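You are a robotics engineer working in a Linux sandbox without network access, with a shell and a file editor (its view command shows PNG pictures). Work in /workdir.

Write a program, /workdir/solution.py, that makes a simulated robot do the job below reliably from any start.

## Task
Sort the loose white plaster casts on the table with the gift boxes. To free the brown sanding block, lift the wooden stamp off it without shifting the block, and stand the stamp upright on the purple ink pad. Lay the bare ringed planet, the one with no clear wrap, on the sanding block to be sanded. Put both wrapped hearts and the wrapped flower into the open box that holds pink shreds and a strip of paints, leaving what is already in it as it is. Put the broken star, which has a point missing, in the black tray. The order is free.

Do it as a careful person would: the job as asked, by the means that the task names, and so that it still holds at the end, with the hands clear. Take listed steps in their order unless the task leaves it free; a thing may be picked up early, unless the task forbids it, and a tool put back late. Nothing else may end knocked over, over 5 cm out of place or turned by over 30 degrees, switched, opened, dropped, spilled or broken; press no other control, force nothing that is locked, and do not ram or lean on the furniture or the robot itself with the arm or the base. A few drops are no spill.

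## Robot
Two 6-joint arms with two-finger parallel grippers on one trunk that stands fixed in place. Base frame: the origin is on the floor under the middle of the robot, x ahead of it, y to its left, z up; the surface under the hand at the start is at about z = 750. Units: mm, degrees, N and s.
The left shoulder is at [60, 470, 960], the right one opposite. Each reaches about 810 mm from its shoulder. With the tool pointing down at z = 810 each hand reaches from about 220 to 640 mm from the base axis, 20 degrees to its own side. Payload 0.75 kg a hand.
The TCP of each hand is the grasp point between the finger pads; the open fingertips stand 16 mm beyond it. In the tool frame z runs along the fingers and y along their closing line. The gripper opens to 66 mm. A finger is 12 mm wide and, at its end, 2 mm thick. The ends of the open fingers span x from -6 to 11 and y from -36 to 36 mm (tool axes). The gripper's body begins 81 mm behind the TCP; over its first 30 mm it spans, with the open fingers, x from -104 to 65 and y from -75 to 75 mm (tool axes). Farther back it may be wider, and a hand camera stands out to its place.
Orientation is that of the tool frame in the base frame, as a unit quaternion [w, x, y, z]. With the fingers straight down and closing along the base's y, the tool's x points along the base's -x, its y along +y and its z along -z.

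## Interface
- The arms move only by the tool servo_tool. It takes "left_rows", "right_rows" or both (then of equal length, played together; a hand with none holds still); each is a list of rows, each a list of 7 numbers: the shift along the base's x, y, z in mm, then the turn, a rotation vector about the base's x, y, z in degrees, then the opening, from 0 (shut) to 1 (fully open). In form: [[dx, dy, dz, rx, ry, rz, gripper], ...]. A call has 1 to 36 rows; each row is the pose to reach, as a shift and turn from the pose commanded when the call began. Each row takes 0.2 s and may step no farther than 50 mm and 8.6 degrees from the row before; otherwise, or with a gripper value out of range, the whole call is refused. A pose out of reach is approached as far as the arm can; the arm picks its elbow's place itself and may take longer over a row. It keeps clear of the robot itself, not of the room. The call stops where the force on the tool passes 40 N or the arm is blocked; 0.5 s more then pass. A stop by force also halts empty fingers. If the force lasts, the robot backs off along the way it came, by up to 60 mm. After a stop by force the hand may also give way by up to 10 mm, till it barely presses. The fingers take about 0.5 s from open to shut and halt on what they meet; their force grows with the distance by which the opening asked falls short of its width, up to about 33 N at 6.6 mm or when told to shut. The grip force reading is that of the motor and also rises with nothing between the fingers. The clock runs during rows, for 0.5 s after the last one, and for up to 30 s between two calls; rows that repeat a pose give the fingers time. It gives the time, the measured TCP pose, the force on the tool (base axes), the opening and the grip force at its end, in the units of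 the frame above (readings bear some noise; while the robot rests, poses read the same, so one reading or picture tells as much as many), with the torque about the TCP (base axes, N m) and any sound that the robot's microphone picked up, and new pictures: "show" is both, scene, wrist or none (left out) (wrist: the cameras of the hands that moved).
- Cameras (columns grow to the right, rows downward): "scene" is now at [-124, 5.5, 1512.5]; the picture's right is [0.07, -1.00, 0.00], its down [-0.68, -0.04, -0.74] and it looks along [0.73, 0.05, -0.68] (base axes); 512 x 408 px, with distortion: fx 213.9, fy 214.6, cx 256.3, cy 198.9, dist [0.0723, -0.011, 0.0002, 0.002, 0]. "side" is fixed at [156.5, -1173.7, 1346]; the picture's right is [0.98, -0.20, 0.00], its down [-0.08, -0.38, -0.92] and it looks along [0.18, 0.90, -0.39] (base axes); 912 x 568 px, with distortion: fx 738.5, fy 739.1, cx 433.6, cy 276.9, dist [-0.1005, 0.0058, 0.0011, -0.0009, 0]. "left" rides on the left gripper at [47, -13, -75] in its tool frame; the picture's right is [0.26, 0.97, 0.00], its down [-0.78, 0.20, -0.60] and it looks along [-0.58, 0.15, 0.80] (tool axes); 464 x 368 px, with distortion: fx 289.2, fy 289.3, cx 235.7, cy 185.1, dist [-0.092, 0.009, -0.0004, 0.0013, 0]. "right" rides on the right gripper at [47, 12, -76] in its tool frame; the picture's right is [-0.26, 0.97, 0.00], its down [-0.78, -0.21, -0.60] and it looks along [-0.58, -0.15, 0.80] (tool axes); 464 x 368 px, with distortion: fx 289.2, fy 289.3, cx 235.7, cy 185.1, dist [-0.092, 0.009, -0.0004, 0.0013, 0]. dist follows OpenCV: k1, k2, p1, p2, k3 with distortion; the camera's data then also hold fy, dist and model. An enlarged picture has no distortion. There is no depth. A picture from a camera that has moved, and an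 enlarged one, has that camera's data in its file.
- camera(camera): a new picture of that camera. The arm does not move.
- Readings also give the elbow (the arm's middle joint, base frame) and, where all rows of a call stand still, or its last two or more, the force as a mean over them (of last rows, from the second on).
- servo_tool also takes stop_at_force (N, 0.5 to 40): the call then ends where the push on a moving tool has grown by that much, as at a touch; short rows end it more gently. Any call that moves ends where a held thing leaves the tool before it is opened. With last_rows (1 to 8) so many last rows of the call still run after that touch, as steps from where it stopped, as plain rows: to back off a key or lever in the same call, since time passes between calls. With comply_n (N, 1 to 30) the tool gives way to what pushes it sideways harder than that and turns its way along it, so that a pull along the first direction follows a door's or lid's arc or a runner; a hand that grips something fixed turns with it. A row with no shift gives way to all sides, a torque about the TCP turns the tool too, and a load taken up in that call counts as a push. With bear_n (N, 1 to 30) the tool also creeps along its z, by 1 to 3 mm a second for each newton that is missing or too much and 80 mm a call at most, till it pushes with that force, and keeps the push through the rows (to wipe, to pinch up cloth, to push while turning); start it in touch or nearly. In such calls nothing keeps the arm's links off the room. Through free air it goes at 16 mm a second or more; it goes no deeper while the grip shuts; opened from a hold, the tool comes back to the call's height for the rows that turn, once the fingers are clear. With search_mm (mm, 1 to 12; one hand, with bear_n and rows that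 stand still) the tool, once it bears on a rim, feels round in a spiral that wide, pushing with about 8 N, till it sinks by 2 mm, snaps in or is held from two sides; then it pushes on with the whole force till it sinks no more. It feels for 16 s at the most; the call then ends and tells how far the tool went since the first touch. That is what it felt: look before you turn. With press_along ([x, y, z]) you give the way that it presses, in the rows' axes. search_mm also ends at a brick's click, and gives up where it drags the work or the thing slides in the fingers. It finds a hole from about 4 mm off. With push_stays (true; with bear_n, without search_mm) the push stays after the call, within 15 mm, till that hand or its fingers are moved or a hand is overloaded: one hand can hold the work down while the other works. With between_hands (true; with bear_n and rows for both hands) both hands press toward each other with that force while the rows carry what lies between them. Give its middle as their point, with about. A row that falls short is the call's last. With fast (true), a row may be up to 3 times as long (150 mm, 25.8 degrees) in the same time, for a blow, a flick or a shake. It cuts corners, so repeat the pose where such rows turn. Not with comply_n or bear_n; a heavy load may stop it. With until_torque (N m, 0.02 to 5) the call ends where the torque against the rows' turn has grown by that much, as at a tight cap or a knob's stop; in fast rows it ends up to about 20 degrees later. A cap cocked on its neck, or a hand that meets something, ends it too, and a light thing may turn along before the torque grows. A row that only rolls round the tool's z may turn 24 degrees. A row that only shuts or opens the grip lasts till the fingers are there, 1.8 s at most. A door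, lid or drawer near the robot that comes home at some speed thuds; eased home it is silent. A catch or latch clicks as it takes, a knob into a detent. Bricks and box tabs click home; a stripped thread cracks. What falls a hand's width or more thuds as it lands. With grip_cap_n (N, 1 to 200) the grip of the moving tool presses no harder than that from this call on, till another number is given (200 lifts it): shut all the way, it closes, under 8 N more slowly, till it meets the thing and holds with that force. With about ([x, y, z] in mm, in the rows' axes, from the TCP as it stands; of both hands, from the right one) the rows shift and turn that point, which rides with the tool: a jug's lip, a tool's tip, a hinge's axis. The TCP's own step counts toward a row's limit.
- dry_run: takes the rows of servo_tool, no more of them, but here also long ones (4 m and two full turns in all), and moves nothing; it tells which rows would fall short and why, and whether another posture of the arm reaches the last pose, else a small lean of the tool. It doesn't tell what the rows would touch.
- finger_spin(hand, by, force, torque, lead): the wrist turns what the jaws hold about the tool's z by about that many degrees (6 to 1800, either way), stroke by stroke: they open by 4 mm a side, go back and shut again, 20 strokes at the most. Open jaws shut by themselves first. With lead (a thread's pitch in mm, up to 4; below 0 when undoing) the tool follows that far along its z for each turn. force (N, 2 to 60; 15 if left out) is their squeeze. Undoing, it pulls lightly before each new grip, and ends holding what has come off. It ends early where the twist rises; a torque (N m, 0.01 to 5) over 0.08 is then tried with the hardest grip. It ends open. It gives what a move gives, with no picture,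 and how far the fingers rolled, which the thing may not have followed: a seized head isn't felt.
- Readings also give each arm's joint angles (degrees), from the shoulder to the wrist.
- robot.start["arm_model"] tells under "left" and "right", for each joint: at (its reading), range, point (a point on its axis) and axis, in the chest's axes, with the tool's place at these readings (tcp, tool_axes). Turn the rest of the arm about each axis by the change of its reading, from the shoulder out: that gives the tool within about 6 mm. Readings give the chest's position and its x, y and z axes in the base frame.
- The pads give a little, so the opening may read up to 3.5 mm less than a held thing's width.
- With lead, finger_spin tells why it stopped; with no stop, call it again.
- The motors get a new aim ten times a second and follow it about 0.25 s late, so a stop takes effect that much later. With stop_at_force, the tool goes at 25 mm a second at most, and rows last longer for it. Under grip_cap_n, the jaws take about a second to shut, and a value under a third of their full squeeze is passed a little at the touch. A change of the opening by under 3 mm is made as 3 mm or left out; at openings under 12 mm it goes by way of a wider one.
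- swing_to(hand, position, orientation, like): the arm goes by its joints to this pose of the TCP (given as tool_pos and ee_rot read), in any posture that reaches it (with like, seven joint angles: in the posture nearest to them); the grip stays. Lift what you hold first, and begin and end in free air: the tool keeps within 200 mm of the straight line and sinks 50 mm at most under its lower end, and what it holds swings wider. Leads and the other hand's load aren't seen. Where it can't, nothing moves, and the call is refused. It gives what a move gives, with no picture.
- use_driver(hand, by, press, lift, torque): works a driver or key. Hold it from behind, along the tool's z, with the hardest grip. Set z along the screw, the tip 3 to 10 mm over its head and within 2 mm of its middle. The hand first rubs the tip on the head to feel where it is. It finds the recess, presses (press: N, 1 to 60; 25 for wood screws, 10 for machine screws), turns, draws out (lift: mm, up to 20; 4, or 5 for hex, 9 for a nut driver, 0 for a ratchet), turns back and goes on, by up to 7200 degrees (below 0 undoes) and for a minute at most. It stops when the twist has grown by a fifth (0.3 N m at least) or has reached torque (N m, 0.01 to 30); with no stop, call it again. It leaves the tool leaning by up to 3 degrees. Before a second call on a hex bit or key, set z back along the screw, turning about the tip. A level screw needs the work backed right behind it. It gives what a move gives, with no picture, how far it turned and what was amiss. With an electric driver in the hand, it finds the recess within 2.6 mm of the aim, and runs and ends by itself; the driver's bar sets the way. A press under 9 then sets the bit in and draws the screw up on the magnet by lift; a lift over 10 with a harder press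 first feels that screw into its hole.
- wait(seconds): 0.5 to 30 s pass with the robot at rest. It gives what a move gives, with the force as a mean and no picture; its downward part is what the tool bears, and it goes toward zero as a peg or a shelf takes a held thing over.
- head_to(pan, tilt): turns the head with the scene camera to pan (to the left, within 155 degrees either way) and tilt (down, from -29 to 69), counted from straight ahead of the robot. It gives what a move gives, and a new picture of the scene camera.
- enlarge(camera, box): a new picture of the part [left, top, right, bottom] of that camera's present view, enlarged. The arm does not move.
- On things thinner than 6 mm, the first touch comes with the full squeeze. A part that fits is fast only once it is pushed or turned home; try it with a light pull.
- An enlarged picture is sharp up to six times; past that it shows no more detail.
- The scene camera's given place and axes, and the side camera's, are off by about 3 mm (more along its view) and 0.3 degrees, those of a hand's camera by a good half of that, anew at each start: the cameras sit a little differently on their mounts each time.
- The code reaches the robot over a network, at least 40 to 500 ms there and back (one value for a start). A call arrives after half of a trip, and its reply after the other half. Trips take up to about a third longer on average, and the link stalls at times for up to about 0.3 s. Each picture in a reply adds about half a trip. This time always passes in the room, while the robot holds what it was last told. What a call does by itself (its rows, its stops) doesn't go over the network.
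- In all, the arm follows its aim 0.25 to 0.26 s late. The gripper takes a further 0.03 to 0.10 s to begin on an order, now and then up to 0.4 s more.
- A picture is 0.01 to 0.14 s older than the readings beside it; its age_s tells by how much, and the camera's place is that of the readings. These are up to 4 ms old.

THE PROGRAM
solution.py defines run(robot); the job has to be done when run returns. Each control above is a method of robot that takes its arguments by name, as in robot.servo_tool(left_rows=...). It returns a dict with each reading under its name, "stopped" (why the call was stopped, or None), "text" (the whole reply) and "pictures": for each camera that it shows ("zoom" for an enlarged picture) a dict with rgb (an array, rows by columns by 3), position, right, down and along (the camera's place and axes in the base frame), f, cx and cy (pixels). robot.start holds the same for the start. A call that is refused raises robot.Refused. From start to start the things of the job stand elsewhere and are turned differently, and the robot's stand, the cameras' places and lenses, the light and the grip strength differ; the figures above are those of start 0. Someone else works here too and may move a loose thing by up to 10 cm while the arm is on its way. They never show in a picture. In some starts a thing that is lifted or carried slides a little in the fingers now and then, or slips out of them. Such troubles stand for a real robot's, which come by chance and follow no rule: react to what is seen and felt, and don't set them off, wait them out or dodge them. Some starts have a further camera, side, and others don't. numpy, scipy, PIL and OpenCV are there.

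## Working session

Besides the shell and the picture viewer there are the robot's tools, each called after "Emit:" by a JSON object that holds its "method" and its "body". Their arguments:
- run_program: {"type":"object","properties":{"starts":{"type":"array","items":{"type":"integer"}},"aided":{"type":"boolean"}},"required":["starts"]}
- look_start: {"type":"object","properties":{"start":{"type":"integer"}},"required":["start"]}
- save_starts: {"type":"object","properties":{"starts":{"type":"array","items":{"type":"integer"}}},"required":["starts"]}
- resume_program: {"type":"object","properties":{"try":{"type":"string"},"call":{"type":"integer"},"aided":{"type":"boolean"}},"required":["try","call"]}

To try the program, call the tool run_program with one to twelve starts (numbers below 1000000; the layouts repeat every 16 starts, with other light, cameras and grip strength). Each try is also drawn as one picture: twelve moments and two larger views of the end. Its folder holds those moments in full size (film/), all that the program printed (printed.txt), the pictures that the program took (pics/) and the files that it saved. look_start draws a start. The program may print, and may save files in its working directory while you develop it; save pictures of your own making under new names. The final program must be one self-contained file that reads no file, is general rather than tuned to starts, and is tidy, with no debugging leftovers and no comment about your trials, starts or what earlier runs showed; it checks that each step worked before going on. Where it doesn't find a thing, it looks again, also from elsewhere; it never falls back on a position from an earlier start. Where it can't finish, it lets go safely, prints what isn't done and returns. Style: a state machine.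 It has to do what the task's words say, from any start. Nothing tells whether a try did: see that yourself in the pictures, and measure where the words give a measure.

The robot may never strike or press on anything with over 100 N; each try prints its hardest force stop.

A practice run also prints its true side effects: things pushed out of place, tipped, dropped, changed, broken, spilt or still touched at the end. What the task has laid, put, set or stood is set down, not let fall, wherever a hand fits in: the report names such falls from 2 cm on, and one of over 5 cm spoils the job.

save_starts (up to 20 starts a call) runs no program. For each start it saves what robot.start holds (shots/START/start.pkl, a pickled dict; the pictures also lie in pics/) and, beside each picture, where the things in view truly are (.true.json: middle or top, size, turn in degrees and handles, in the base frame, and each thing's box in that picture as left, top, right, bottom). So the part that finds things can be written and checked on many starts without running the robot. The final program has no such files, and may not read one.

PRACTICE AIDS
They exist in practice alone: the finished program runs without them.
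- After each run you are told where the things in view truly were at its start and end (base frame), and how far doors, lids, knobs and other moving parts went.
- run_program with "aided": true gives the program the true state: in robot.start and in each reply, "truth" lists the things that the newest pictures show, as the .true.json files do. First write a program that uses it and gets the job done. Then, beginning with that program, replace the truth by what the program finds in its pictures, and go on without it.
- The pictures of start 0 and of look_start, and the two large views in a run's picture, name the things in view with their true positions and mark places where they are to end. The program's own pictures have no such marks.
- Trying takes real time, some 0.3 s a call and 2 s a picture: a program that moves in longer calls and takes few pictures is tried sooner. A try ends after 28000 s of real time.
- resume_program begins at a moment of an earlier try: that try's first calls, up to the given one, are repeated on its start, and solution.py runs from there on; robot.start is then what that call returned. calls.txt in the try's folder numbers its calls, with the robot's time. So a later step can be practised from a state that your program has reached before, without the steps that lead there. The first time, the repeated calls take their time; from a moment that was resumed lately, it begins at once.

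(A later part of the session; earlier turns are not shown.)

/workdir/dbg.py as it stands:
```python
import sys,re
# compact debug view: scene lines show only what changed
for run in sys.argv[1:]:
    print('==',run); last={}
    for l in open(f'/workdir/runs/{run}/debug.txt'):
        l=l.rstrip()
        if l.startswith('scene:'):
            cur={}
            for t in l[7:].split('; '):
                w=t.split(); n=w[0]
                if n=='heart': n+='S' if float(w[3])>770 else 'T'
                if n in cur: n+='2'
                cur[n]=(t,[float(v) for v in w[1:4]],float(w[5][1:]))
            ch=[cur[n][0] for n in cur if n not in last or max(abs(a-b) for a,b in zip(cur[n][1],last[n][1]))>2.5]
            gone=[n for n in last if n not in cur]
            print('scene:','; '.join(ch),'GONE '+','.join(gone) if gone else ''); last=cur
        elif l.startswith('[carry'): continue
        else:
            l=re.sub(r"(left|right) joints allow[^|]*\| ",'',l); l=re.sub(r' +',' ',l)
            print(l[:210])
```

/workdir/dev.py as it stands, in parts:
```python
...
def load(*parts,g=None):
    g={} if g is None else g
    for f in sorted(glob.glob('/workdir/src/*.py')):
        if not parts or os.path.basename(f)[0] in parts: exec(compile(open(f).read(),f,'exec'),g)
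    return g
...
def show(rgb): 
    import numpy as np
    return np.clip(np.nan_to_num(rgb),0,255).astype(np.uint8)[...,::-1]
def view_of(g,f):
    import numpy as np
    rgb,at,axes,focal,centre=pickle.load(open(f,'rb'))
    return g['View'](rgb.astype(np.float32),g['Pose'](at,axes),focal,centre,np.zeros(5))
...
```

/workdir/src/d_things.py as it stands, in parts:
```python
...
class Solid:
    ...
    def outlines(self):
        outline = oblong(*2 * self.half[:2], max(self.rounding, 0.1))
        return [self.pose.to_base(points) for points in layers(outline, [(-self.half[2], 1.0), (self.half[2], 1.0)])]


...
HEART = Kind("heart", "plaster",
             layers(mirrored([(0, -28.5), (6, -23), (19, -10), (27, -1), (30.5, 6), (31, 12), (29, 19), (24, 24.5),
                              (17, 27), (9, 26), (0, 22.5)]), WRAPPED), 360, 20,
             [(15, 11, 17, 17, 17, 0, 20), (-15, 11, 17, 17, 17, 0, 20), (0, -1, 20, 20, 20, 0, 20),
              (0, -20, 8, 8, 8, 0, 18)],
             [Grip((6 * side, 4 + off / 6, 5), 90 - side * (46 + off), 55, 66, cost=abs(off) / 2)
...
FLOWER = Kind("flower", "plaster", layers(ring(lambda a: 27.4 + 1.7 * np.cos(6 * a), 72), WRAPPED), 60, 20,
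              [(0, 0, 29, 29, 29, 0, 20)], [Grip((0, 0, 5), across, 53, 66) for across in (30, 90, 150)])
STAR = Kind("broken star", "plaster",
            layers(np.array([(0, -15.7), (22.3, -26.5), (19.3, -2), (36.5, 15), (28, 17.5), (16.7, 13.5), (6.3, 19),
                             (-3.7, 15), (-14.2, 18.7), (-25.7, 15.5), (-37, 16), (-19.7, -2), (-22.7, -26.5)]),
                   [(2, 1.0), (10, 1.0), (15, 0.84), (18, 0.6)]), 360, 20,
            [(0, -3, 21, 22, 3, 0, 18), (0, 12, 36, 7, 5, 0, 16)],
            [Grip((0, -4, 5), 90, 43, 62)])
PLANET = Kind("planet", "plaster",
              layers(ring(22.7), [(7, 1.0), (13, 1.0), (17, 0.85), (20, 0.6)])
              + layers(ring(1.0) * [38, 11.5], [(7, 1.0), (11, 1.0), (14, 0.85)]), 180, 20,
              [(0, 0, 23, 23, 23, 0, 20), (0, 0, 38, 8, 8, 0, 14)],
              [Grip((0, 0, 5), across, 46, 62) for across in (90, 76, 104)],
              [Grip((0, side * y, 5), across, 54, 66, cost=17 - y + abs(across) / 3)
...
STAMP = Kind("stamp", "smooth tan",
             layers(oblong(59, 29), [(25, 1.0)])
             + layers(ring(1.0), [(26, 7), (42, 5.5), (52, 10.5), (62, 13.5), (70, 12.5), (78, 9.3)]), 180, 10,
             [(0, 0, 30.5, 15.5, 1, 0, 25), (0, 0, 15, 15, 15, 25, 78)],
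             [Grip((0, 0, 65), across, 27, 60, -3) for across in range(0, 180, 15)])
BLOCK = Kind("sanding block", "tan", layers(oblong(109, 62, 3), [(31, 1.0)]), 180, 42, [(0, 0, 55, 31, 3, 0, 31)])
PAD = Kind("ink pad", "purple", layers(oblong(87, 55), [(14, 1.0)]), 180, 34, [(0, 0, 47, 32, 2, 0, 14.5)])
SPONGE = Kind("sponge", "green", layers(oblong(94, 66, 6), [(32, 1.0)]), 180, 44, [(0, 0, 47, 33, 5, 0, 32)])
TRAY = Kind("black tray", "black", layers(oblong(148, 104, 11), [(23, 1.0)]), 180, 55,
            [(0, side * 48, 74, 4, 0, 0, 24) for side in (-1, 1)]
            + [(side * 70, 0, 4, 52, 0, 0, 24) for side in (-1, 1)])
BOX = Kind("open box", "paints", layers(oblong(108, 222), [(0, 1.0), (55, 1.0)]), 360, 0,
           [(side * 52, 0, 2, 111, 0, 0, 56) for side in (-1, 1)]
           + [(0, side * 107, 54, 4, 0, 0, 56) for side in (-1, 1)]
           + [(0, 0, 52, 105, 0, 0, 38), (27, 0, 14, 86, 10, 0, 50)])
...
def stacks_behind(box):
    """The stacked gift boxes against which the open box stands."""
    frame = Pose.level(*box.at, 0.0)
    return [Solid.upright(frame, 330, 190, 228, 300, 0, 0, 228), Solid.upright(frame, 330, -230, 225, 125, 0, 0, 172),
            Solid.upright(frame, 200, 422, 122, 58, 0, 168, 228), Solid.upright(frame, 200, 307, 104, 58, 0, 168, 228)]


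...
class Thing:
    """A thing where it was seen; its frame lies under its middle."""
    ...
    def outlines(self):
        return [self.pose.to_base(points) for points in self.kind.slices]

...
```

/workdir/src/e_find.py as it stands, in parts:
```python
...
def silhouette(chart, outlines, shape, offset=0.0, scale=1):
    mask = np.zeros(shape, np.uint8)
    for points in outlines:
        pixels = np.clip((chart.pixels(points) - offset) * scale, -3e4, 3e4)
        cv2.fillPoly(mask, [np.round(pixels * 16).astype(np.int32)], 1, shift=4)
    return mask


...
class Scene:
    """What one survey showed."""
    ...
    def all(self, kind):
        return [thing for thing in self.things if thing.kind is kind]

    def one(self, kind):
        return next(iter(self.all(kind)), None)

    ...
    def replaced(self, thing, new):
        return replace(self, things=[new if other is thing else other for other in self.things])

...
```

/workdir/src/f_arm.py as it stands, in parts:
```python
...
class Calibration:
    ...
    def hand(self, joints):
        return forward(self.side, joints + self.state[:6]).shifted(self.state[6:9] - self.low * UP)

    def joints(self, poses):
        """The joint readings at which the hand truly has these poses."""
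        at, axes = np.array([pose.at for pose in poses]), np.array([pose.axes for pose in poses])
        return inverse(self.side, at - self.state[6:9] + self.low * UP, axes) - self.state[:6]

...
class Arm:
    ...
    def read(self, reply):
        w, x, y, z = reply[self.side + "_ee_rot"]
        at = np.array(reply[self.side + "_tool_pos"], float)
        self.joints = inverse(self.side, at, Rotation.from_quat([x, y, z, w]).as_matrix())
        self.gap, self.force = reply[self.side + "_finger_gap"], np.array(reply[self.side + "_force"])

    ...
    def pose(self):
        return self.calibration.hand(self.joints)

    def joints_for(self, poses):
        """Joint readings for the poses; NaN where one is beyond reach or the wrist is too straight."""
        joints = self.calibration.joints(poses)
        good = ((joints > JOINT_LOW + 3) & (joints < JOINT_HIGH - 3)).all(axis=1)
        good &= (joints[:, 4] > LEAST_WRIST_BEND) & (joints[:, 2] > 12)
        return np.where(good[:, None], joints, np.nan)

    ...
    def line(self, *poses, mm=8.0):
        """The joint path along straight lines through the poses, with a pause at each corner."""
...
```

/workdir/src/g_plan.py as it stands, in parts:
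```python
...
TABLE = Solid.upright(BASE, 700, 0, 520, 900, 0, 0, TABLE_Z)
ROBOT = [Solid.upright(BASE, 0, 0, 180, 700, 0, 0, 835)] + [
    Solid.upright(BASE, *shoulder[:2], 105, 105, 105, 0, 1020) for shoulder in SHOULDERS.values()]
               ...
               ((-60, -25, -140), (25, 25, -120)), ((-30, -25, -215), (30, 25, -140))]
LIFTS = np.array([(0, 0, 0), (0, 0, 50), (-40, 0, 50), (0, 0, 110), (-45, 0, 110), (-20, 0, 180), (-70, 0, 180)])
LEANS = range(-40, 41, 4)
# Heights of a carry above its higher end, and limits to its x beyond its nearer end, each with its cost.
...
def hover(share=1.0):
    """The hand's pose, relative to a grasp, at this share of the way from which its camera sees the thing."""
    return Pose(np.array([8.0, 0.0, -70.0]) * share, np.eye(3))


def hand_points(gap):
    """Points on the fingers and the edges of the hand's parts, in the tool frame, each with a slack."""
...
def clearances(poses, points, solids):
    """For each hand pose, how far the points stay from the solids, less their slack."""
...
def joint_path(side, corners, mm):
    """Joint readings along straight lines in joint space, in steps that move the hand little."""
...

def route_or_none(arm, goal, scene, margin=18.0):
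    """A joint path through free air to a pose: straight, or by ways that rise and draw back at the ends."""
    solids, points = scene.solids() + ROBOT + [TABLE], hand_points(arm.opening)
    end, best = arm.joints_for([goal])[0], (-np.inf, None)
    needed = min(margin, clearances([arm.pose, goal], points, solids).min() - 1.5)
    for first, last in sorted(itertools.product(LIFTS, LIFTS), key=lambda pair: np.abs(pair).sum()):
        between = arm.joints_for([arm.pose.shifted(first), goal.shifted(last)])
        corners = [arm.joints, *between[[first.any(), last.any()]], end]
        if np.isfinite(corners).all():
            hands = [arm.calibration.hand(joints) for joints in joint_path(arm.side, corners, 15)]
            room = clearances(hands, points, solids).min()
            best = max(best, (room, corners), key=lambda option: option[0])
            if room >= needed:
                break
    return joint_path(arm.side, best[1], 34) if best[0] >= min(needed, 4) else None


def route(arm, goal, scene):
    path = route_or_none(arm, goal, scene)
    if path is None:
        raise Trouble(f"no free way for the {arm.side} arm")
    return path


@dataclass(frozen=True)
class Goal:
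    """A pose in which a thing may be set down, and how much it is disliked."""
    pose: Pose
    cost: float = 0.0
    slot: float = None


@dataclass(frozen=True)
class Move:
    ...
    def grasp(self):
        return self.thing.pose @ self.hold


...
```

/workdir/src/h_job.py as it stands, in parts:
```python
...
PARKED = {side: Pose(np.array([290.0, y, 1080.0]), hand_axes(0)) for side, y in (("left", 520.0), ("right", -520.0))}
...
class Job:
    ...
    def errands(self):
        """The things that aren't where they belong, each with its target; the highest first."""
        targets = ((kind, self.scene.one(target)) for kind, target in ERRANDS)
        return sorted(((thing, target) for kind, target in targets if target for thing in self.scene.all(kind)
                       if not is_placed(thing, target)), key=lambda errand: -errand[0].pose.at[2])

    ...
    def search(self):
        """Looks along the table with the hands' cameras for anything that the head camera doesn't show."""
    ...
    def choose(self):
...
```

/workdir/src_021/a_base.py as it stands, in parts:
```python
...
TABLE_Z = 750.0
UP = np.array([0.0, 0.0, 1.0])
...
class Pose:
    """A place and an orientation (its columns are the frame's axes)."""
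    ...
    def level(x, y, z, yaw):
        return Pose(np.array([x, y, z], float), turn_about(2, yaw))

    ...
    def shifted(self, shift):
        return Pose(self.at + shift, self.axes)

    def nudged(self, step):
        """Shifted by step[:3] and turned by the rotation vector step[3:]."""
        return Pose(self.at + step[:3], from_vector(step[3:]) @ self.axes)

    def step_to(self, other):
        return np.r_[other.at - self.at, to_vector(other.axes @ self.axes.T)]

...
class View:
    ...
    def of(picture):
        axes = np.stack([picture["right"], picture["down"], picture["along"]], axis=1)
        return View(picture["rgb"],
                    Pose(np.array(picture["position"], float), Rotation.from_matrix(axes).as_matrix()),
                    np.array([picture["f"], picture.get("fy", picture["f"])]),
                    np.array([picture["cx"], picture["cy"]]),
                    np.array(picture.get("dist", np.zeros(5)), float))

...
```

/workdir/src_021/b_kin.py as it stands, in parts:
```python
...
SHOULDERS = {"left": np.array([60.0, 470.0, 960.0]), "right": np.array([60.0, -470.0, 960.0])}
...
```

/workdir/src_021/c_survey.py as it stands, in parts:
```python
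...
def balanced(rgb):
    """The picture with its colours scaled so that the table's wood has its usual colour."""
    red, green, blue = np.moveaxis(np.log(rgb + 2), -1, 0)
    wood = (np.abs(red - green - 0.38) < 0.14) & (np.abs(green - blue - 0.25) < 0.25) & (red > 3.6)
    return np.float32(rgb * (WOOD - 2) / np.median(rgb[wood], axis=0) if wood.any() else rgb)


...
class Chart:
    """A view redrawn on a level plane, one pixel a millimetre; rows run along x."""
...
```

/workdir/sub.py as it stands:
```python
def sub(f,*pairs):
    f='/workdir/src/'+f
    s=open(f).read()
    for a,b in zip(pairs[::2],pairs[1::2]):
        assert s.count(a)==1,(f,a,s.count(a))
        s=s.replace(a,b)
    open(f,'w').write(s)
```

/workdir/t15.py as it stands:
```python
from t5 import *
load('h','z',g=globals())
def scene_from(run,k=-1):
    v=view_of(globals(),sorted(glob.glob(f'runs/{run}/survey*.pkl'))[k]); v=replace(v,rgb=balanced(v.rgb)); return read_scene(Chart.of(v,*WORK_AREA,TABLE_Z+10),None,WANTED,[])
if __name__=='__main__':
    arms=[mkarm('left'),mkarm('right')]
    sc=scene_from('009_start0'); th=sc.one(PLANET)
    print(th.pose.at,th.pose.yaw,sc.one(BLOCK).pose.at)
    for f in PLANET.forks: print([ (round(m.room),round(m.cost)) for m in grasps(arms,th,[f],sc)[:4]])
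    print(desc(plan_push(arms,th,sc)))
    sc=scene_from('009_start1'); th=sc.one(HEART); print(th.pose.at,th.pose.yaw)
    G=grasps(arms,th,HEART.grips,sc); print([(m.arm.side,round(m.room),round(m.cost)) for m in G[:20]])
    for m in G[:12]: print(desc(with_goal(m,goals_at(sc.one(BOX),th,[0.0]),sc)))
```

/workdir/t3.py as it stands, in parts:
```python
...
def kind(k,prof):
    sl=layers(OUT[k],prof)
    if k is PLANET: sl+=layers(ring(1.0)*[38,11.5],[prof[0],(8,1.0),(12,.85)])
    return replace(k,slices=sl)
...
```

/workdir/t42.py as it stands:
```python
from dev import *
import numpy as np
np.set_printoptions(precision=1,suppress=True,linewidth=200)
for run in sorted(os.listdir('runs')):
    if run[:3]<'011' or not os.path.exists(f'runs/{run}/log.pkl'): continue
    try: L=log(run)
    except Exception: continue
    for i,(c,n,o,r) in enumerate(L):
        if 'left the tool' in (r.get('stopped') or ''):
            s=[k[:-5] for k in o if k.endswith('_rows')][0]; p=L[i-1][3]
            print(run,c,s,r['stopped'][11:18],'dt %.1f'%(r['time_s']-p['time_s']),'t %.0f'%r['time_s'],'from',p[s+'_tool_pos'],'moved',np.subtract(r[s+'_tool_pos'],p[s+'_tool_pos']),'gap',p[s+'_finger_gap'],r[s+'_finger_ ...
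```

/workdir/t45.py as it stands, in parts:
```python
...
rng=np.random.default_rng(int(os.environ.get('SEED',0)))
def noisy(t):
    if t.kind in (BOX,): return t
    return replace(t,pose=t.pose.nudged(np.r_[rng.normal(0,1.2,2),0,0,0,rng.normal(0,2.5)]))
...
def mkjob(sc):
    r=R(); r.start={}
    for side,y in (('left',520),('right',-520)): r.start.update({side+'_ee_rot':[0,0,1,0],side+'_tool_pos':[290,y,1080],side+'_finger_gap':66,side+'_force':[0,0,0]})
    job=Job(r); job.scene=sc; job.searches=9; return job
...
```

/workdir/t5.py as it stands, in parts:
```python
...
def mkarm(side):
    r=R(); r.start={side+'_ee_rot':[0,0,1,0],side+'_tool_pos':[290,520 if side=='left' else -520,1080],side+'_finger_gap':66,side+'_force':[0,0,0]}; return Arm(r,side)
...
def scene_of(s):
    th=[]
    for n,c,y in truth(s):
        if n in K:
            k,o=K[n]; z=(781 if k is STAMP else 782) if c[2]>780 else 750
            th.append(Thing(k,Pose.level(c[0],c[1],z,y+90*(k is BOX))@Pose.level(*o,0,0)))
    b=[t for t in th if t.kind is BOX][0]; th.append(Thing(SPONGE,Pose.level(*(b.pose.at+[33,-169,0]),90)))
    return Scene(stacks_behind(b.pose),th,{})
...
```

```bash
cd /workdir; cat > t48.py <<'EOF'
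from t15 import *
sc=scene_from('023_start124')
arm=mkarm('right'); arm.calibration.state[:9]=[0.3,-1,0.9,0.8,0.4,4,4.1,0.5,-1.4]
arm.read(log('023_start124')[-1][3]); arm.opening=61.3
h=[t for t in sc.all(HEART) if t.pose.at[2]>770][0]
sc=sc.replaced(h,replace(h,pose=Pose.level(266,67,790,-162)))
goal=PARKED['right']
solids, points = sc.solids() + ROBOT + [TABLE], hand_points(arm.opening)
end=arm.joints_for([goal])[0]; print(arm.joints,end,arm.pose.at)
print(clearances([arm.pose, goal], points, solids))
for first, last in sorted(itertools.product(LIFTS, LIFTS), key=lambda pair: np.abs(pair).sum())[:49]:
    between = arm.joints_for([arm.pose.shifted(first), goal.shifted(last)])
    corners = [arm.joints, *between[[first.any(), last.any()]], end]
    if np.isfinite(corners).all():
        hands = [arm.calibration.hand(joints) for joints in joint_path(arm.side, corners, 15)]
        c=clearances(hands, points, solids); k=c.argmin()
        who=np.argmin([clearances([hands[k]],points,[s])[0] for s in solids])
        print(first,last,'%.1f'%c.min(),k,len(c),hands[k].at,who,solids[who].pose.at)
    else: print(first,last,'nan',np.isfinite(between[:,0]))
EOF
python3 t48.py | head -60
```

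```text
[ 77.7  57.5  37.9 -19.9  88.4 -76.6] [-12.9 -23.  108.7  -0.8  94.  -16.6] [246.6  72.8 858.6]
[30.9 60. ]
[0 0 0] [0 0 0] -11.4 11 65 [367.1 -28.9 932.8] 0 [606.4 316.1 864. ]
[0 0 0] [ 0  0 50] -12.6 8 70 [340.5   2.5 920.2] 0 [606.4 316.1 864. ]
[ 0  0 50] [0 0 0] -2.8 12 68 [342.6  -1.1 958.9] 36 [355.3  17.1 924. ]
[0 0 0] [-40   0  50] -9.2 8 75 [337.5   3.3 922.1] 0 [606.4 316.1 864. ]
[-40   0  50] [0 0 0] -3.1 13 70 [307.8   4.3 956.6] 36 [355.3  17.1 924. ]
[ 0  0 50] [ 0  0 50] -1.7 12 73 [341.1   0.2 964. ] 0 [606.4 316.1 864. ]
[0 0 0] [  0   0 110] -10.4 11 76 [364.2 -20.8 945. ] 0 [606.4 316.1 864. ]
[  0   0 110] [0 0 0] nan [False  True]
[ 0  0 50] [-40   0  50] -0.8 12 77 [339.   -0.4 967.1] 0 [606.4 316.1 864. ]
[-40   0  50] [ 0  0 50] 0.6 13 75 [306.4   5.8 961.7] 36 [355.3  17.1 924. ]
[0 0 0] [-45   0 110] -8.8 11 80 [362.1 -22.3 948.6] 0 [606.4 316.1 864. ]
[-45   0 110] [0 0 0] nan [False  True]
[ 0  0 50] [  0   0 110] 0.7 12 78 [339.8   1.9 969. ] 0 [606.4 316.1 864. ]
[  0   0 110] [ 0  0 50] nan [False  True]
[-40   0  50] [-40   0  50] 3.2 13 79 [304.3   5.1 964.8] 36 [355.3  17.1 924. ]
[0 0 0] [-20   0 180] nan [ True False]
[-40   0  50] [  0   0 110] 5.9 13 80 [305.3   7.9 966.8] 36 [355.3  17.1 924. ]
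[  0   0 110] [-40   0  50] nan [False  True]
[-20   0 180] [0 0 0] nan [False  True]
[ 0  0 50] [-45   0 110] 2.5 13 82 [346.8  -8.6 978.7] 0 [606.4 316.1 864. ]
[-45   0 110] [ 0  0 50] nan [False  True]
[  0   0 110] [  0   0 110] nan [False  True]
[-40   0  50] [-45   0 110] 8.4 13 84 [303.6   6.7 969.8] 36 [355.3  17.1 924. ]
[-45   0 110] [-40   0  50] nan [False  True]
[0 0 0] [-70   0 180] nan [ True False]
[ 0  0 50] [-20   0 180] nan [ True False]
[-20   0 180] [ 0  0 50] nan [False  True]
[-70   0 180] [0 0 0] nan [False  True]
[  0   0 110] [-45   0 110] nan [False  True]
[-45   0 110] [  0   0 110] nan [False  True]
[-40   0  50] [-20   0 180] nan [ True False]
[-20   0 180] [-40   0  50] nan [False  True]
[ 0  0 50] [-70   0 180] nan [ True False]
[-70   0 180] [ 0  0 50] nan [False  True]
[  0   0 110] [-20   0 180] nan [False False]
[-45   0 110] [-45   0 110] nan [False  True]
[-20   0 180] [  0   0 110] nan [False  True]
[-40   0  50] [-70   0 180] nan [ True False]
[-70   0 180] [-40   0  50] nan [False  True]
[-45   0 110] [-20   0 180] nan [False False]
[-20   0 180] [-45   0 110] nan [False  True]
[  0   0 110] [-70   0 180] nan [False False]
[-70   0 180] [  0   0 110] nan [False  True]
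[-20   0 180] [-20   0 180] nan [False False]
[-45   0 110] [-70   0 180] nan [False False]
[-70   0 180] [-45   0 110] nan [False  True]
[-20   0 180] [-70   0 180] nan [False False]
[-70   0 180] [-20   0 180] nan [False False]
[-70   0 180] [-70   0 180] nan [False False]
```

```bash
cd /workdir; cat endv.py; python3 endv.py 023_start120 023_start121 023_start122 023_start123 023_start125; python3 dbg.py 023_start122 | grep -v " cal " | grep -A12 "MOVE flower"; python3 dbg.py 023_start121 | grep -v " cal " | head -16
```

```text
from dev import *
load(g=globals())
ims=[]
for run in sys.argv[1:]:
    fs=sorted(glob.glob(f'runs/{run}/survey*.pkl'))
    v=view_of(globals(),fs[-1])
    l=[l for l in open(f'runs/{run}/debug.txt') if l.startswith('scene:')][0].split()
    c=np.array([float(l[2]),float(l[3])])
    ch=Chart.of(v,c+[-60,-640],c+[230,140],TABLE_Z+30)
    im=cv2.resize(show(ch.rgb)[::-1,::-1],None,fx=1.0,fy=1.0,interpolation=cv2.INTER_CUBIC); cv2.putText(im,run,(2,12),0,0.5,(0,255,0)); ims.append(im)
if len(ims)%2: ims.append(ims[0]*0)
cv2.imwrite('v/end.png',np.vstack([np.hstack(ims[i:i+2]) for i in range(0,len(ims),2)]))
MOVE flower: left y54 l28 q5=22 room9 turn-40 up24 bk0 tip0 slot 63.0 cost23 to [359.2 242.8 790. ]
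 look flower shift [ 0. -0.5] turn 1 score 0.74 pics 5 call 189
 feel 12.0/8 11.3/10 11.1/17 touch
 down miss [ 0.1 -0.1 2.1 0.2 -0.4 0.4] gap 66.0 f 17
 shut miss [ 0.6 2.1 1.7 0.4 -0.5 0.5] gap 53.0 f -2
 carried miss [-0.1 1. -0.5 0.1 0.3 0.3] gap 52.4 f 1
 look open box shift [-6.4 2.2] turn 0 score 1.00 pics 6 call 198
 feel 17.4/6 14.6/6 13.0/7 11.3/7 9.5/8 9.4/10 9.1/13 touch
 set miss [ 1.2 -1.3 -0.9 -0.1 -0.6 -0.3] gap 52.4 f 13
 eased miss [ 0.3 -0.3 2. 0.1 -0.4 -0.4] gap 52.4 f -11
scene:  GONE flower
 gains {63.0: 0.34, 0.0: -0.01}
[choose call 216 t 430]
== 023_start121
scene: box 436 79 750 y2 s0.79; block 468 -272 750 y-90 s0.74; pad 464 -178 750 y0 s0.90; sponge 466 -91 750 y89 s0.68; tray 592 -434 750 y-80 s0.74; stamp 466 -271 781 y-92 s0.57; star 437 -513 750 y11 s0.84; flower 457 357 750 y-29 s0.71; heart 462 247 750 y-179 s0.70; planet 471 -354 750 y-3 s0.68; heart 471 -91 782 y-86 s0.64 
[choose call 36 t 64]
MOVE heart: right y48 l28 q5=25 room10 turn-70 up32 bk48 tip0 slot -63.0 cost41 to [422.5 15.1 790. ]
 look heart shift [4.5 2.5] turn -4 score 0.65 pics 5 call 39
 down miss [ 1.1 1. 2.7 0.4 -0.3 -0. ] gap 66.0 f 6
 shut miss [ 1.2 2.1 3.3 0.2 -0.3 -0.1] gap 54.5 f 5
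 carried miss [-0.7 -0.1 -0.7 -0.1 0.4 0. ] gap 54.5 f 0
 look open box shift [-1.3 0.7] turn 0 score 1.00 pics 5 call 44
 feel 17.1/5 15.3/4 12.5/5 12.0/6 11.8/6 11.4/6 11.1/9 11.1/10 10.9/11 touch
 set miss [ 1.9 2.1 0.9 0.6 -0.7 0.4] gap 54.5 f 11
 eased miss [ 1.1 2.7 2.5 0.5 -0.5 0.6] gap 54.5 f -7
scene:  GONE heartS
 gains {-63.0: 0.57, 63.0: 0.04, 0.0: 0.01}
[choose call 63 t 106]
MOVE stamp: right y58 l4 q5=56 room10 turn-80 up16 bk0 tip0 slot None cost5 to [ 463.8 -177.9 764.5]
```

View /workdir/v/end.png

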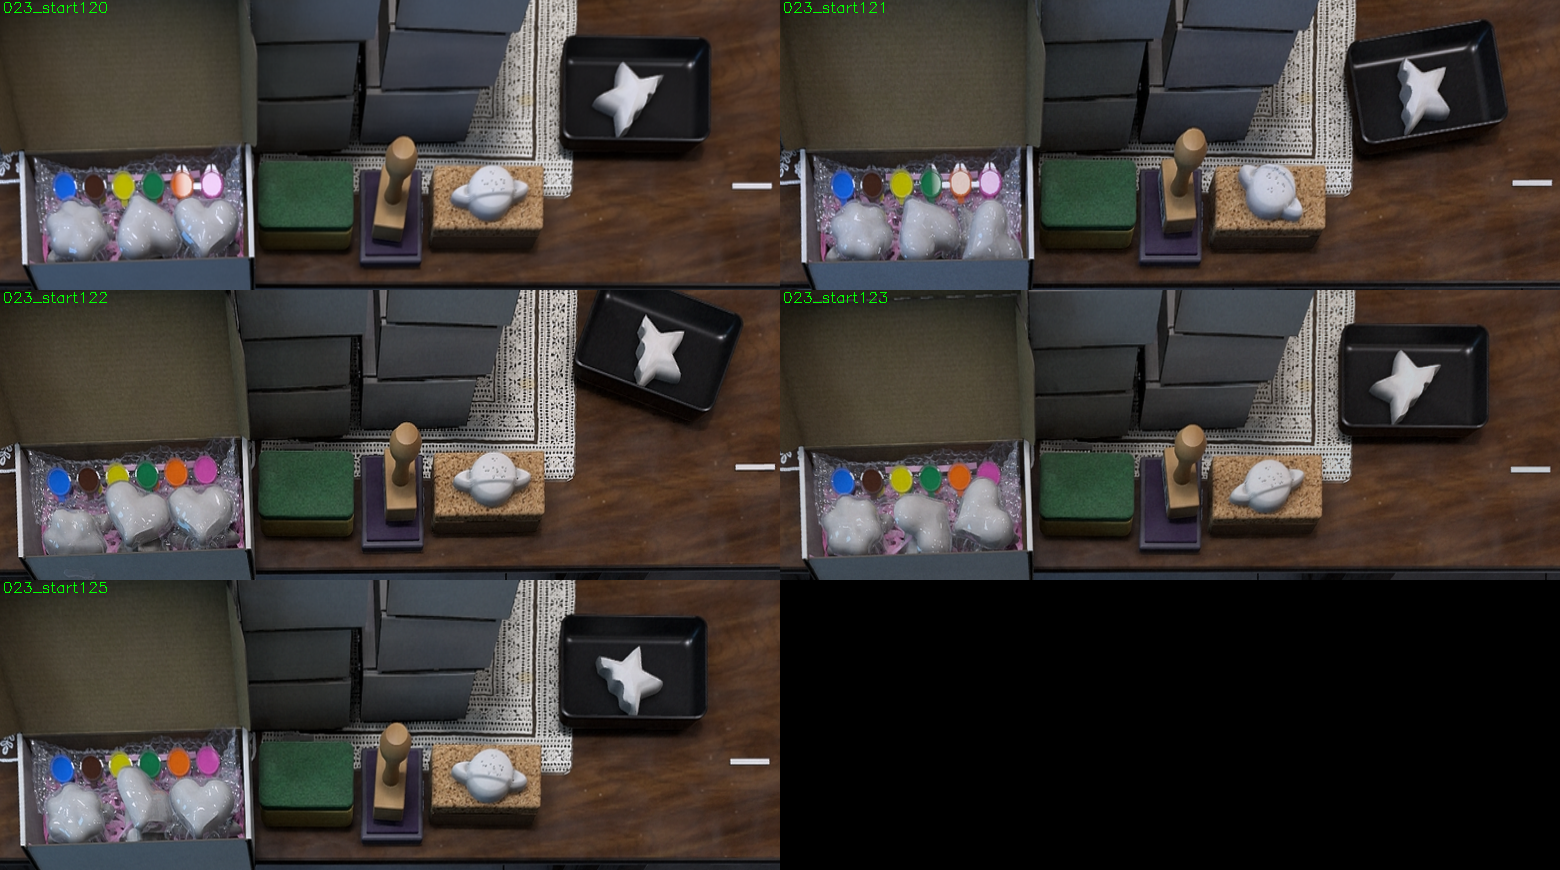

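```bash
cd /workdir; cat > t49.py <<'EOF'
# collects poses from which the arm must get back to its parking pose (ends of moves and places on the way)
from t45 import *
out=[]
for s in map(int,sys.argv[2:]):
    sc=scene_of(s); sc.things=[noisy(t) for t in sc.things]
    job=mkjob(sc)
    for arm in job.arms: arm.calibration.state[:9]=rng.normal(0,[1,1,1.2,3,2,3,4,4,2])
    while job.choose()==job.approach:
        m=job.move; before=job.scene
        after=before.replaced(m.thing,replace(m.thing,pose=m.goal.pose))
        P=[(m.goal.pose@m.hold,after,'end'),(m.grasp,before,'grasp'),(m.grasp@hover(),before,'hover')]
        if m.way: P+=[(a.nudged(a.step_to(b)*k)@m.hold,before,'way') for a,b in zip(m.way,m.way[1:]) for k in (0,.5)]+[(m.way[-1]@m.hold,before,'way')]
        for p,scn,tag in P:
            out.append((s,m.thing.kind.name,tag,m.arm.side,m.arm.calibration.state.copy(),p.at,p.axes,[(t.kind.name,t.pose.at,t.pose.axes) for t in scn.things]))
        if m.goal.slot is not None: job.boxed[m.goal.slot]=m.thing.kind; job.scene.things.remove(m.thing)
        else: job.scene=after
    print(s,len(out),[t.kind.name for t,_ in job.errands()],flush=True)
pickle.dump(out,open(sys.argv[1],'wb'))
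EOF
(SEED=1 python3 t49.py stuck1.pkl 0 1 2 3 4 5 6 7 12 > v/l1.txt 2>&1 &) ; SEED=2 python3 t49.py stuck2.pkl 8 9 10 11 12 13 14 15 12; sleep 20; cat v/l1.txt
```

```text
8 63 []
9 136 []
10 199 []
11 262 []
12 335 []
13 408 []
14 481 []
15 554 []
12 627 []
0 63 []
1 126 []
2 199 []
3 262 []
4 325 []
5 398 []
6 471 []
7 544 []
12 617 []
```

```bash
cd /workdir; cat > t50.py <<'EOF'
from t15 import *
KN={k.name:k for k in (HEART,FLOWER,STAR,PLANET,STAMP,BLOCK,PAD,TRAY,BOX,SPONGE)}
rng=np.random.default_rng(0)
rooms=[];t0=time.time()
for f in sys.argv[1:]:
  for s,name,tag,side,state,at,axes,th in pickle.load(open(f,'rb')):
    things=[Thing(KN[n],Pose(a,x)) for n,a,x in th]; sc=Scene(stacks_behind([t for t in things if t.kind is BOX][0].pose),things,{})
    arm=mkarm(side); arm.calibration.state=state; arm.opening=62
    p=Pose(at,axes).nudged(np.r_[rng.normal(0,2,3),rng.normal(0,.5,3)])
    arm.joints=arm.calibration.joints([p])[0]
    note_=''
    if not np.isfinite(arm.joints).all(): continue
    if arm.pose.at[2]<TABLE_Z+150:
        raised = arm.pose.shifted(14 * UP)
        try: arm.joints=arm.line(raised, raised @ Pose(np.array([0.0, 0.0, -36.0]), np.eye(3)))[-1]
        except Trouble: note_='NOWITHDRAW'
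    t1=time.time(); path=route_or_none(arm,PARKED[side],sc); dt=time.time()-t1
    solids, points = sc.solids() + ROBOT + [TABLE], hand_points(arm.opening)
    c0=clearances([arm.pose],points,solids)[0]
    if path is None: room=-99
    else: room=clearances([arm.calibration.hand(j) for j in joint_path(side,[arm.joints,*path],15)],points,solids).min()
    rooms.append(room)
    if room<min(12,c0-3) or note_ or dt>3: print(s,name,tag,side,arm.pose.at,'start %.0f room %.0f %.1fs'%(c0,room,dt),note_,flush=True)
print(len(rooms),'none',sum(r==-99 for r in rooms),'%.0fs'%(time.time()-t0))
EOF
(python3 t50.py stuck1.pkl > v/l1.txt 2>&1 &) ; python3 t50.py stuck2.pkl | tail -50; sleep 10; tail -40 v/l1.txt
```

```text
10 heart hover left [407.6  -7.9 865.2] start 24 room 29 0.1s NOWITHDRAW
12 heart end right [250.7  70.7 852.7] start 26 room 5 0.1s 
12 heart way right [260.1  69.1 833. ] start 14 room -99 0.1s NOWITHDRAW
14 flower end left [290.1 503.6 808.5] start 22 room 9 0.3s 
14 flower grasp left [292.  509.4 813.1] start 19 room 5 0.3s 
14 flower way left [294.  512.1 825.9] start 15 room -99 0.2s 
14 flower way left [293.  510.1 821.9] start 17 room 4 0.2s 
14 flower way left [292.4 511.4 828.2] start 15 room 4 0.3s 
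14 flower way left [292.4 505.5 827.9] start 17 room 5 0.3s 
14 flower way left [287.2 505.6 820.6] start 24 room 10 0.2s 
14 flower way left [289.6 503.9 829.2] start 20 room 9 0.2s 
14 flower way left [289.1 503.9 827.8] start 20 room 9 0.2s 
14 flower grasp left [289.9 508.8 813.6] start 14 room -99 0.2s 
12 heart end right [251.8  70.1 848.2] start 22 room -99 0.1s 
12 heart way right [253.5  72.5 883.9] start 50 room -99 0.0s 
12 heart end left [294.1 376.2 807.4] start 22 room 7 0.2s 
12 heart grasp left [295.7 327.  807.9] start 20 room 11 0.3s 
12 heart way left [292.1 349.2 826. ] start 21 room 10 0.2s 
12 heart way left [291.4 373.3 823.3] start 21 room 8 0.2s 
12 heart way left [295.1 373.7 820.8] start 20 room 6 0.2s 
12 heart way left [292.  371.4 826.3] start 21 room 9 0.2s 
627 none 5 23s
5 heart end right [252.4 129.3 852.6] start 26 room 5 0.2s 
6 flower end left [290.2 487.7 814.5] start 8 room -99 0.2s 
7 heart way left [398.6 357.1 825.7] start 13 room 9 0.2s 
7 heart way left [399.8 357.4 824.9] start 13 room 8 0.2s 
617 none 1 22s
```

```bash
cd /workdir; cp -r src src_023; python3 - <<'EOF'
from sub import sub
sub('g_plan.py',
'''LIFTS = np.array([(0, 0, 0), (0, 0, 50), (-40, 0, 50), (0, 0, 110), (-45, 0, 110), (-20, 0, 180), (-70, 0, 180)])
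''','''# Shifts by which a way can pass its ends: away from the boxes, toward the arm's own side, and up.
LIFTS = np.array([(0, 0, 0), (0, 0, 50), (-40, 0, 50), (0, 0, 110), (-45, 0, 110), (-60, 50, 60), (-20, 0, 180),
                  (-70, 0, 180)])
BENDS = 300
''',
'''    """A joint path through free air to a pose: straight, or by ways that rise and draw back at the ends."""
    solids, points = scene.solids() + ROBOT + [TABLE], hand_points(arm.opening)
    end, best = arm.joints_for([goal])[0], (-np.inf, None)
    needed = min(margin, clearances([arm.pose, goal], points, solids).min() - 1.5)
    for first, last in sorted(itertools.product(LIFTS, LIFTS), key=lambda pair: np.abs(pair).sum()):
        between = arm.joints_for([arm.pose.shifted(first), goal.shifted(last)])
        corners = [arm.joints, *between[[first.any(), last.any()]], end]
        if np.isfinite(corners).all():
            hands = [arm.calibration.hand(joints) for joints in joint_path(arm.side, corners, 15)]
            room = clearances(hands, points, solids).min()
            best = max(best, (room, corners), key=lambda option: option[0])
            if room >= needed:
                break
    return joint_path(arm.side, best[1], 34) if best[0] >= min(needed, 4) else None
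''','''    """A joint path through free air to a pose, or None.

    It tries ways that rise and draw back at the ends. If all are tight, it bends the best one at random.
    """
    solids, points = scene.solids() + ROBOT + [TABLE], hand_points(arm.opening)
    end, random = arm.joints_for([goal])[0], np.random.default_rng(0)
    needed = min(margin, clearances([arm.pose, goal], points, solids).min() - 1.5)
    lifts = np.pad(LIFTS * [1, np.sign(SHOULDERS[arm.side][1]), 1], ((0, 0), (0, 3)))
    detours = sorted(itertools.product(lifts, lifts), key=lambda pair: np.abs(pair).sum())
    most_room, best_detour, best_corners = -np.inf, detours[0], None
    for detour in detours + [None] * BENDS:
        if most_room >= (0.6 * needed if detour is None else needed) or np.isnan(end).any():
            break
        first, last = detour or best_detour + random.normal(0, [20, 20, 20, 6, 6, 6], (2, 6))
        between = arm.joints_for([arm.pose.nudged(first), goal.nudged(last)])
        corners = [arm.joints, *between[[first.any(), last.any()]], end]
        if np.isfinite(corners).all():
            hands = [arm.calibration.hand(joints) for joints in joint_path(arm.side, corners, 15)]
            room = clearances(hands, points, solids).min()
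            if room > most_room:
                most_room, best_detour, best_corners = room, (first, last), corners
    return joint_path(arm.side, best_corners, 34) if most_room >= min(needed, 4) else None
''')
EOF
(python3 t50.py stuck1.pkl > v/l1.txt 2>&1 &) ; python3 t50.py stuck2.pkl | tail -50; sleep 5; tail -40 v/l1.txt
```

```text
10 heart hover left [407.6  -7.9 865.2] start 24 room 29 0.1s NOWITHDRAW
12 heart way right [260.1  69.1 833. ] start 14 room 17 0.1s NOWITHDRAW
14 flower grasp left [292.  509.4 813.1] start 19 room 10 0.4s 
14 flower way left [294.  512.1 825.9] start 15 room 9 0.4s 
14 flower way left [293.  510.1 821.9] start 17 room 10 0.4s 
14 flower way left [292.4 511.4 828.2] start 15 room 10 0.4s 
14 flower way left [292.4 505.5 827.9] start 17 room 11 0.4s 
14 flower grasp left [289.9 508.8 813.6] start 14 room 8 0.4s 
12 heart end left [294.1 376.2 807.4] start 22 room 11 0.4s 
12 heart grasp left [295.7 327.  807.9] start 20 room 11 0.4s 
627 none 0 26s
7 heart way left [398.6 357.1 825.7] start 13 room 9 0.2s 
7 heart way left [399.8 357.4 824.9] start 13 room 8 0.2s 
617 none 0 23s
```

```bash
cd /workdir; python3 - <<'EOF'
import re
s=open('src/g_plan.py').read()
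a=s.index('def route_or_none'); b=s.index('def route(arm')
s=s[:a]+'''def route_or_none(arm, goal, scene, margin=18.0):
    """A joint path through free air to a pose, or None.

    It tries ways that rise and draw back at the ends. If all are tight, it bends the best one at random.
    """
    solids, points = scene.solids() + ROBOT + [TABLE], hand_points(arm.opening)
    needed = min(margin, clearances([arm.pose, goal], points, solids).min() - 1.5)

    def better(best, detour):
        *between, end = arm.joints_for([arm.pose.nudged(detour[0]), goal.nudged(detour[1]), goal])
        corners = [arm.joints, *itertools.compress(between, detour.any(axis=1)), end]
        if np.isnan(corners).any():
            return best
        hands = [arm.calibration.hand(joints) for joints in joint_path(arm.side, corners, 15)]
        return max(best, Route(clearances(hands, points, solids).min(), detour, corners), key=lambda way: way.room)

    lifts = np.pad(LIFTS * [1, np.sign(SHOULDERS[arm.side][1]), 1], ((0, 0), (0, 3)))
    best = Route(-np.inf, np.zeros((2, 6)), None)
    for pair in sorted(itertools.product(lifts, lifts), key=lambda pair: np.abs(pair).sum()):
        if best.room < needed:
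            best = better(best, np.array(pair))
    for bend in np.random.default_rng(0).normal(0, [20, 20, 20, 6, 6, 6], (BENDS, 2, 6)):
        if best.room < min(needed, 11):
            best = better(best, best.detour + bend)
    return joint_path(arm.side, best.corners, 34) if best.room >= min(needed, 4) else None


'''+s[b:]
s=s.replace('''def route_or_none(''','''@dataclass(frozen=True)
class Route:
    room: float
    detour: np.ndarray  # the steps from its two ends to the poses by which it passes them
    corners: list       # joint readings


def route_or_none(''',1)
open('src/g_plan.py','w').write(s)
EOF
(python3 t50.py stuck1.pkl > v/l1.txt 2>&1 &) ; python3 t50.py stuck2.pkl | tail -50; sleep 3; tail -40 v/l1.txt
python3 - <<'EOF'
import glob,re
for f in sorted(glob.glob('/workdir/runs/0[12]*_start*/debug.txt')):
    L=open(f).read().split('\n'); mv=None
    for i,l in enumerate(L):
        if l.startswith('MOVE'): mv=l
        if 'shut miss' in l and mv:
            g=float(re.search(r'gap (\S+)',l).group(1)); k=[w for w in ('heart','flower','star','planet','stamp') if w in mv][0]
            lo,hi={'heart':(53,56.5),'flower':(51.5,54.5),'star':(40,43),'planet':(42,46),'stamp':(23,27)}[k]
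            if not lo<=g<=hi and g>5:
                nx=[x for x in L[i+1:i+4]]
                print(f.split('/')[3],mv[5:48],g,'|',re.sub(r'\s+',' ',nx[0])[:90])
EOF
```

```text
10 heart hover left [407.6  -7.9 865.2] start 24 room 29 0.1s NOWITHDRAW
12 heart way right [260.1  69.1 833. ] start 14 room 17 0.1s NOWITHDRAW
14 flower grasp left [292.  509.4 813.1] start 19 room 11 0.5s 
14 flower way left [294.  512.1 825.9] start 15 room 11 0.5s 
14 flower way left [293.  510.1 821.9] start 17 room 11 0.4s 
14 flower way left [292.4 505.5 827.9] start 17 room 11 0.4s 
12 heart grasp left [295.7 327.  807.9] start 20 room 11 0.4s 
627 none 0 24s
617 none 0 21s
010_start4 heart: left y-51 l8 q5=27 room15 turn-130 u 44.4 | [carry call 207 t 432]
010_start5 broken star: right y32 l-8 q5=33 room34 tur 38.9 | [carry call 85 t 174]
010_start5 broken star: right y28 l-8 q5=33 room34 tur 38.9 | [carry call 130 t 248]
017_start12 flower: left y-117 l-12 q5=24 room10 turn-4 62.0 | TROUBLE the fingers missed the flower call 173 
017_start14 flower: left y-47 l16 q5=24 room10 turn20 u 42.9 | [carry call 171 t 367]
017_start15 heart: left y-139 l-16 q5=87 room8 turn-20  51.1 | [carry call 42 t 93]
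017_start9 flower: left y-149 l-8 q5=33 room14 turn-10 42.8 | [carry call 177 t 316]
018_start103 PRE heart: left y-44 l40 q5=21 room22 turn0 51.5 | [carry call 234 t 415]
018_start105 flower: left y-149 l-20 q5=27 room26 turn-2 42.9 | [carry call 187 t 342]
018_start106 heart: left y53 l24 q5=27 room13 turn-30 up 51.5 | [carry call 226 t 381]
018_start107 heart: right y-147 l-24 q5=29 room10 turn-5 50.6 | [carry call 83 t 164]
021_start109 flower: left y-171 l0 q5=32 room11 turn-10  42.8 |  carried miss [ 0. 0.8 -0.9 0.2 0.1 -0.1] gap 42.8 f 1
021_start111 heart: right y50 l28 q5=29 room10 turn0 up3 45.0 |  carried miss [-0.9 -1.3 -1.2 -0.2 -0. -0.2] gap 44.8 f 1
021_start112 PRE flower: left y137 l-28 q5=35 room16 tur 42.8 |  carried miss [ 1.1 -0.5 1.3 0.2 -0.1 -0.4] gap 42.8 f -7
021_start114 heart: left y-142 l-16 q5=76 room9 turn-10  51.4 |  carried miss [ 0.6 0.1 -0.6 0.1 0.3 -0.3] gap 51.4 f 2
021_start114 flower: left y-153 l-8 q5=18 room15 turn-50 42.7 |  carried miss [-0.1 -0.1 -1.8 0.1 0.1 0.1] gap 42.7 f 1
022_start110 PRE flower: left y-43 l20 q5=25 room13 turn 42.5 |  carried miss [ 0.3 0.5 0.5 -0.2 0.1 -0.4] gap 42.5 f 4
022_start114 flower: left y-154 l-8 q5=18 room14 turn-50 42.7 |  carried miss [-0.9 0.9 -1.6 0.1 0.4 -0.2] gap 42.7 f 0
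023_start121 flower: left y-149 l-20 q5=27 room26 turn-1 42.7 |  carried miss [-1.1 -0.5 -0.6 0.2 0.1 -0.2] gap 42.7 f 2
023_start125 PRE heart: left y135 l-36 q5=24 room19 turn 47.9 |  !! call 215 time_s: 394.5 | left joints allow a turn about the tool's z of: [210.0, -140.
```

```bash
cd /workdir; cat t47.py; python3 t42.py 2>&1 | tail -30
```

```text
from t45 import *
sc=scene_from('021_start117',1); job=mkjob(sc); h=[t for t in sc.all(HEART) if t.pose.at[2]>770][0]; print(h.pose.at,h.pose.yaw)
print(*whole(job),sep='\n'); print([t.kind.name for t,_ in job.errands()])
sc=scene_from('021_start117',-1); job=mkjob(sc); job.boxed={63.0:FLOWER,-63.0:HEART}; h=[t for t in sc.all(HEART) if t.pose.at[2]>770][0]; print(h.pose.at,h.pose.yaw)
print(*whole(job),sep='\n'); print([t.kind.name for t,_ in job.errands()])
for k in range(-4,0): b=scene_from('021_start115',k).one(BOX); print(b.pose.at,b.pose.yaw,b.score)
018_start103 235 left row 11  dt 3.9 t 419 from [418.1, 267.5, 771.1] moved [-15.2  62.8  15.8] gap 51.5 0.0 gripF 16.3 22.1 
020_start9 101 right row 2 ( dt 2.8 t 177 from [430.9, -510.3, 774.3] moved [ 1.8  0.6 -0.1] gap 66.0 36.6 gripF 0.0 28.7 
021_start109 184 left row 6 ( dt 2.5 t 307 from [378.7, 411.9, 767.4] moved [-1.2  0.  56.6] gap 52.9 11.9 gripF 19.7 0.0 
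021_start110 260 left row 34  dt 8.2 t 488 from [279.4, 440.1, 767.9] moved [ -33.4 -238.   108. ] gap 54.6 6.2 gripF 18.1 0.0 thud
021_start112 176 left row 7 ( dt 2.4 t 303 from [361.3, 573.9, 767.4] moved [ 1.2 -1.9 61.3] gap 52.8 23.9 gripF 17.7 0.0 
021_start114 241 left row 2 ( dt 1.8 t 446 from [303.7, 333.7, 769.0] moved [0.5 0.6 0.5] gap 65.8 11.5 gripF 0.1 0.3 
021_start114 257 left row 2 ( dt 1.9 t 480 from [314.2, 300.5, 770.6] moved [-0.9  0.9  0.4] gap 66.1 53.9 gripF 0.1 26.9 
021_start114 291 left row 2 ( dt 2.0 t 554 from [306.1, 296.9, 770.7] moved [-0.6  0.   1.6] gap 66.1 53.9 gripF 0.1 28.0 
021_start116 43 right row 6 ( dt 3.1 t 88 from [420.6, -99.8, 797.9] moved [ 0.   0.8 40.3] gap 54.8 0.4 gripF 16.5 0.1 
021_start117 44 right row 15  dt 4.1 t 97 from [317.7, -106.2, 792.4] moved [-52.7  53.   40.5] gap 54.4 19.8 gripF 19.1 0.2 
021_start117 214 left row 10  dt 3.6 t 435 from [292.7, 302.2, 765.8] moved [-24.4  -1.8  63.5] gap 54.7 0.3 gripF 17.9 0.1 
023_start121 103 right row 7 ( dt 2.3 t 174 from [430.2, -512.0, 768.5] moved [-1.4  2.4 33.7] gap 41.3 0.0 gripF 19.8 16.2 
023_start122 226 left row 6 ( dt 2.4 t 464 from [415.3, 451.6, 771.4] moved [-0.1  1.2 57.9] gap 54.4 0.0 gripF 32.9 23.7 
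023_start125 215 left row 3 ( dt 1.5 t 394 from [423.6, 348.3, 771.3] moved [-1.5  0.4 12.9] gap 47.9 0.0 gripF 21.7 15.8 
```

```bash
cd /workdir; cat > t51.py <<'EOF'
from t15 import *
run=sys.argv[1]; k=int(sys.argv[2])
v=view_of(globals(),sorted(glob.glob(f'runs/{run}/survey*.pkl'))[k]); v=replace(v,rgb=balanced(v.rgb))
sc=scene_from(run,k); c=sc.one(BOX).pose.at[:2]
ch=Chart.of(v,c+[-70,-290],c+[130,20],TABLE_Z+45)
im=np.ascontiguousarray(cv2.resize(show(ch.rgb),None,fx=3,fy=3,interpolation=cv2.INTER_CUBIC))
for t in sc.things:
    m=silhouette(ch,t.outlines(),im.shape[:2],-0.33,3); cv2.drawContours(im,cv2.findContours(m,cv2.RETR_EXTERNAL,cv2.CHAIN_APPROX_NONE)[0],-1,(0,255,0),1)
    print(t.kind.name,t.pose.at-sc.one(BOX).pose.at,round(t.pose.yaw),round(t.score,2))
cv2.imwrite('v/a.png',im[::-1,::-1])
EOF
python3 t51.py 021_start117 1; ls runs/021_start117/ runs/021_start117/film | head -80; sed -n 40,52p runs/021_start117/calls.txt | cut -c1-150
```

```text
open box [0. 0. 0.] 1 0.9
sanding block [  32.5 -349.5    0. ] 90 0.89
ink pad [  28.1 -256.8    0. ] 0 0.94
sponge [  31.9 -170.1    0. ] -89 0.67
black tray [ 149.3 -501.7    0. ] 90 0.61
stamp [  32.4 -347.8   31. ] -86 0.56
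broken star [  -1.1 -552.9    0. ] 33 0.88
flower [  4.9 296.6   0. ] 16 0.75
planet [  34.4 -431.9    0. ] -3 0.74
heart [ 29.9 172.1   0. ] -3 0.65
heart [  18.9 -130.1   32. ] -33 0.63
runs/021_start117/:
calls.txt
d01_scene.jpg
d02_look.jpg
d04_scene.jpg
d05_look.jpg
d06_look.jpg
d08_scene.jpg
d09_look.jpg
d10_look.jpg
d12_scene.jpg
d13_look.jpg
d15_scene.jpg
d16_look.jpg
d17_look.jpg
d19_scene.jpg
d20_look.jpg
d21_look.jpg
d23_scene.jpg
d24_look.jpg
d26_scene.jpg
d27_look.jpg
d29_scene.jpg
d30_look.jpg
d31_look.jpg
d33_scene.jpg
debug.txt
film
film.png
log.pkl
pics
printed.txt
solution.py
survey00.pkl
survey03.pkl
survey07.pkl
survey11.pkl
survey14.pkl
survey18.pkl
survey22.pkl
survey25.pkl
survey28.pkl
survey32.pkl

runs/021_start117/film:
00_0s.png
01_21s.png
02_60s.png
03_89s.png
04_117s.png
05_153s.png
06_193s.png
07_232s.png
08_285s.png
09_346s.png
10_447s.png
11_515s.png
40 86.4 s camera
41 88.8 s servo_tool
42 91.0 s servo_tool
43 92.7 s servo_tool
44 96.8 s servo_tool
45 99.3 s servo_tool
46 107.2 s servo_tool
47 109.2 s servo_tool
48 109.3 s camera
49 109.7 s enlarge
50 110.0 s enlarge
51 110.3 s enlarge
52 110.6 s enlarge
```

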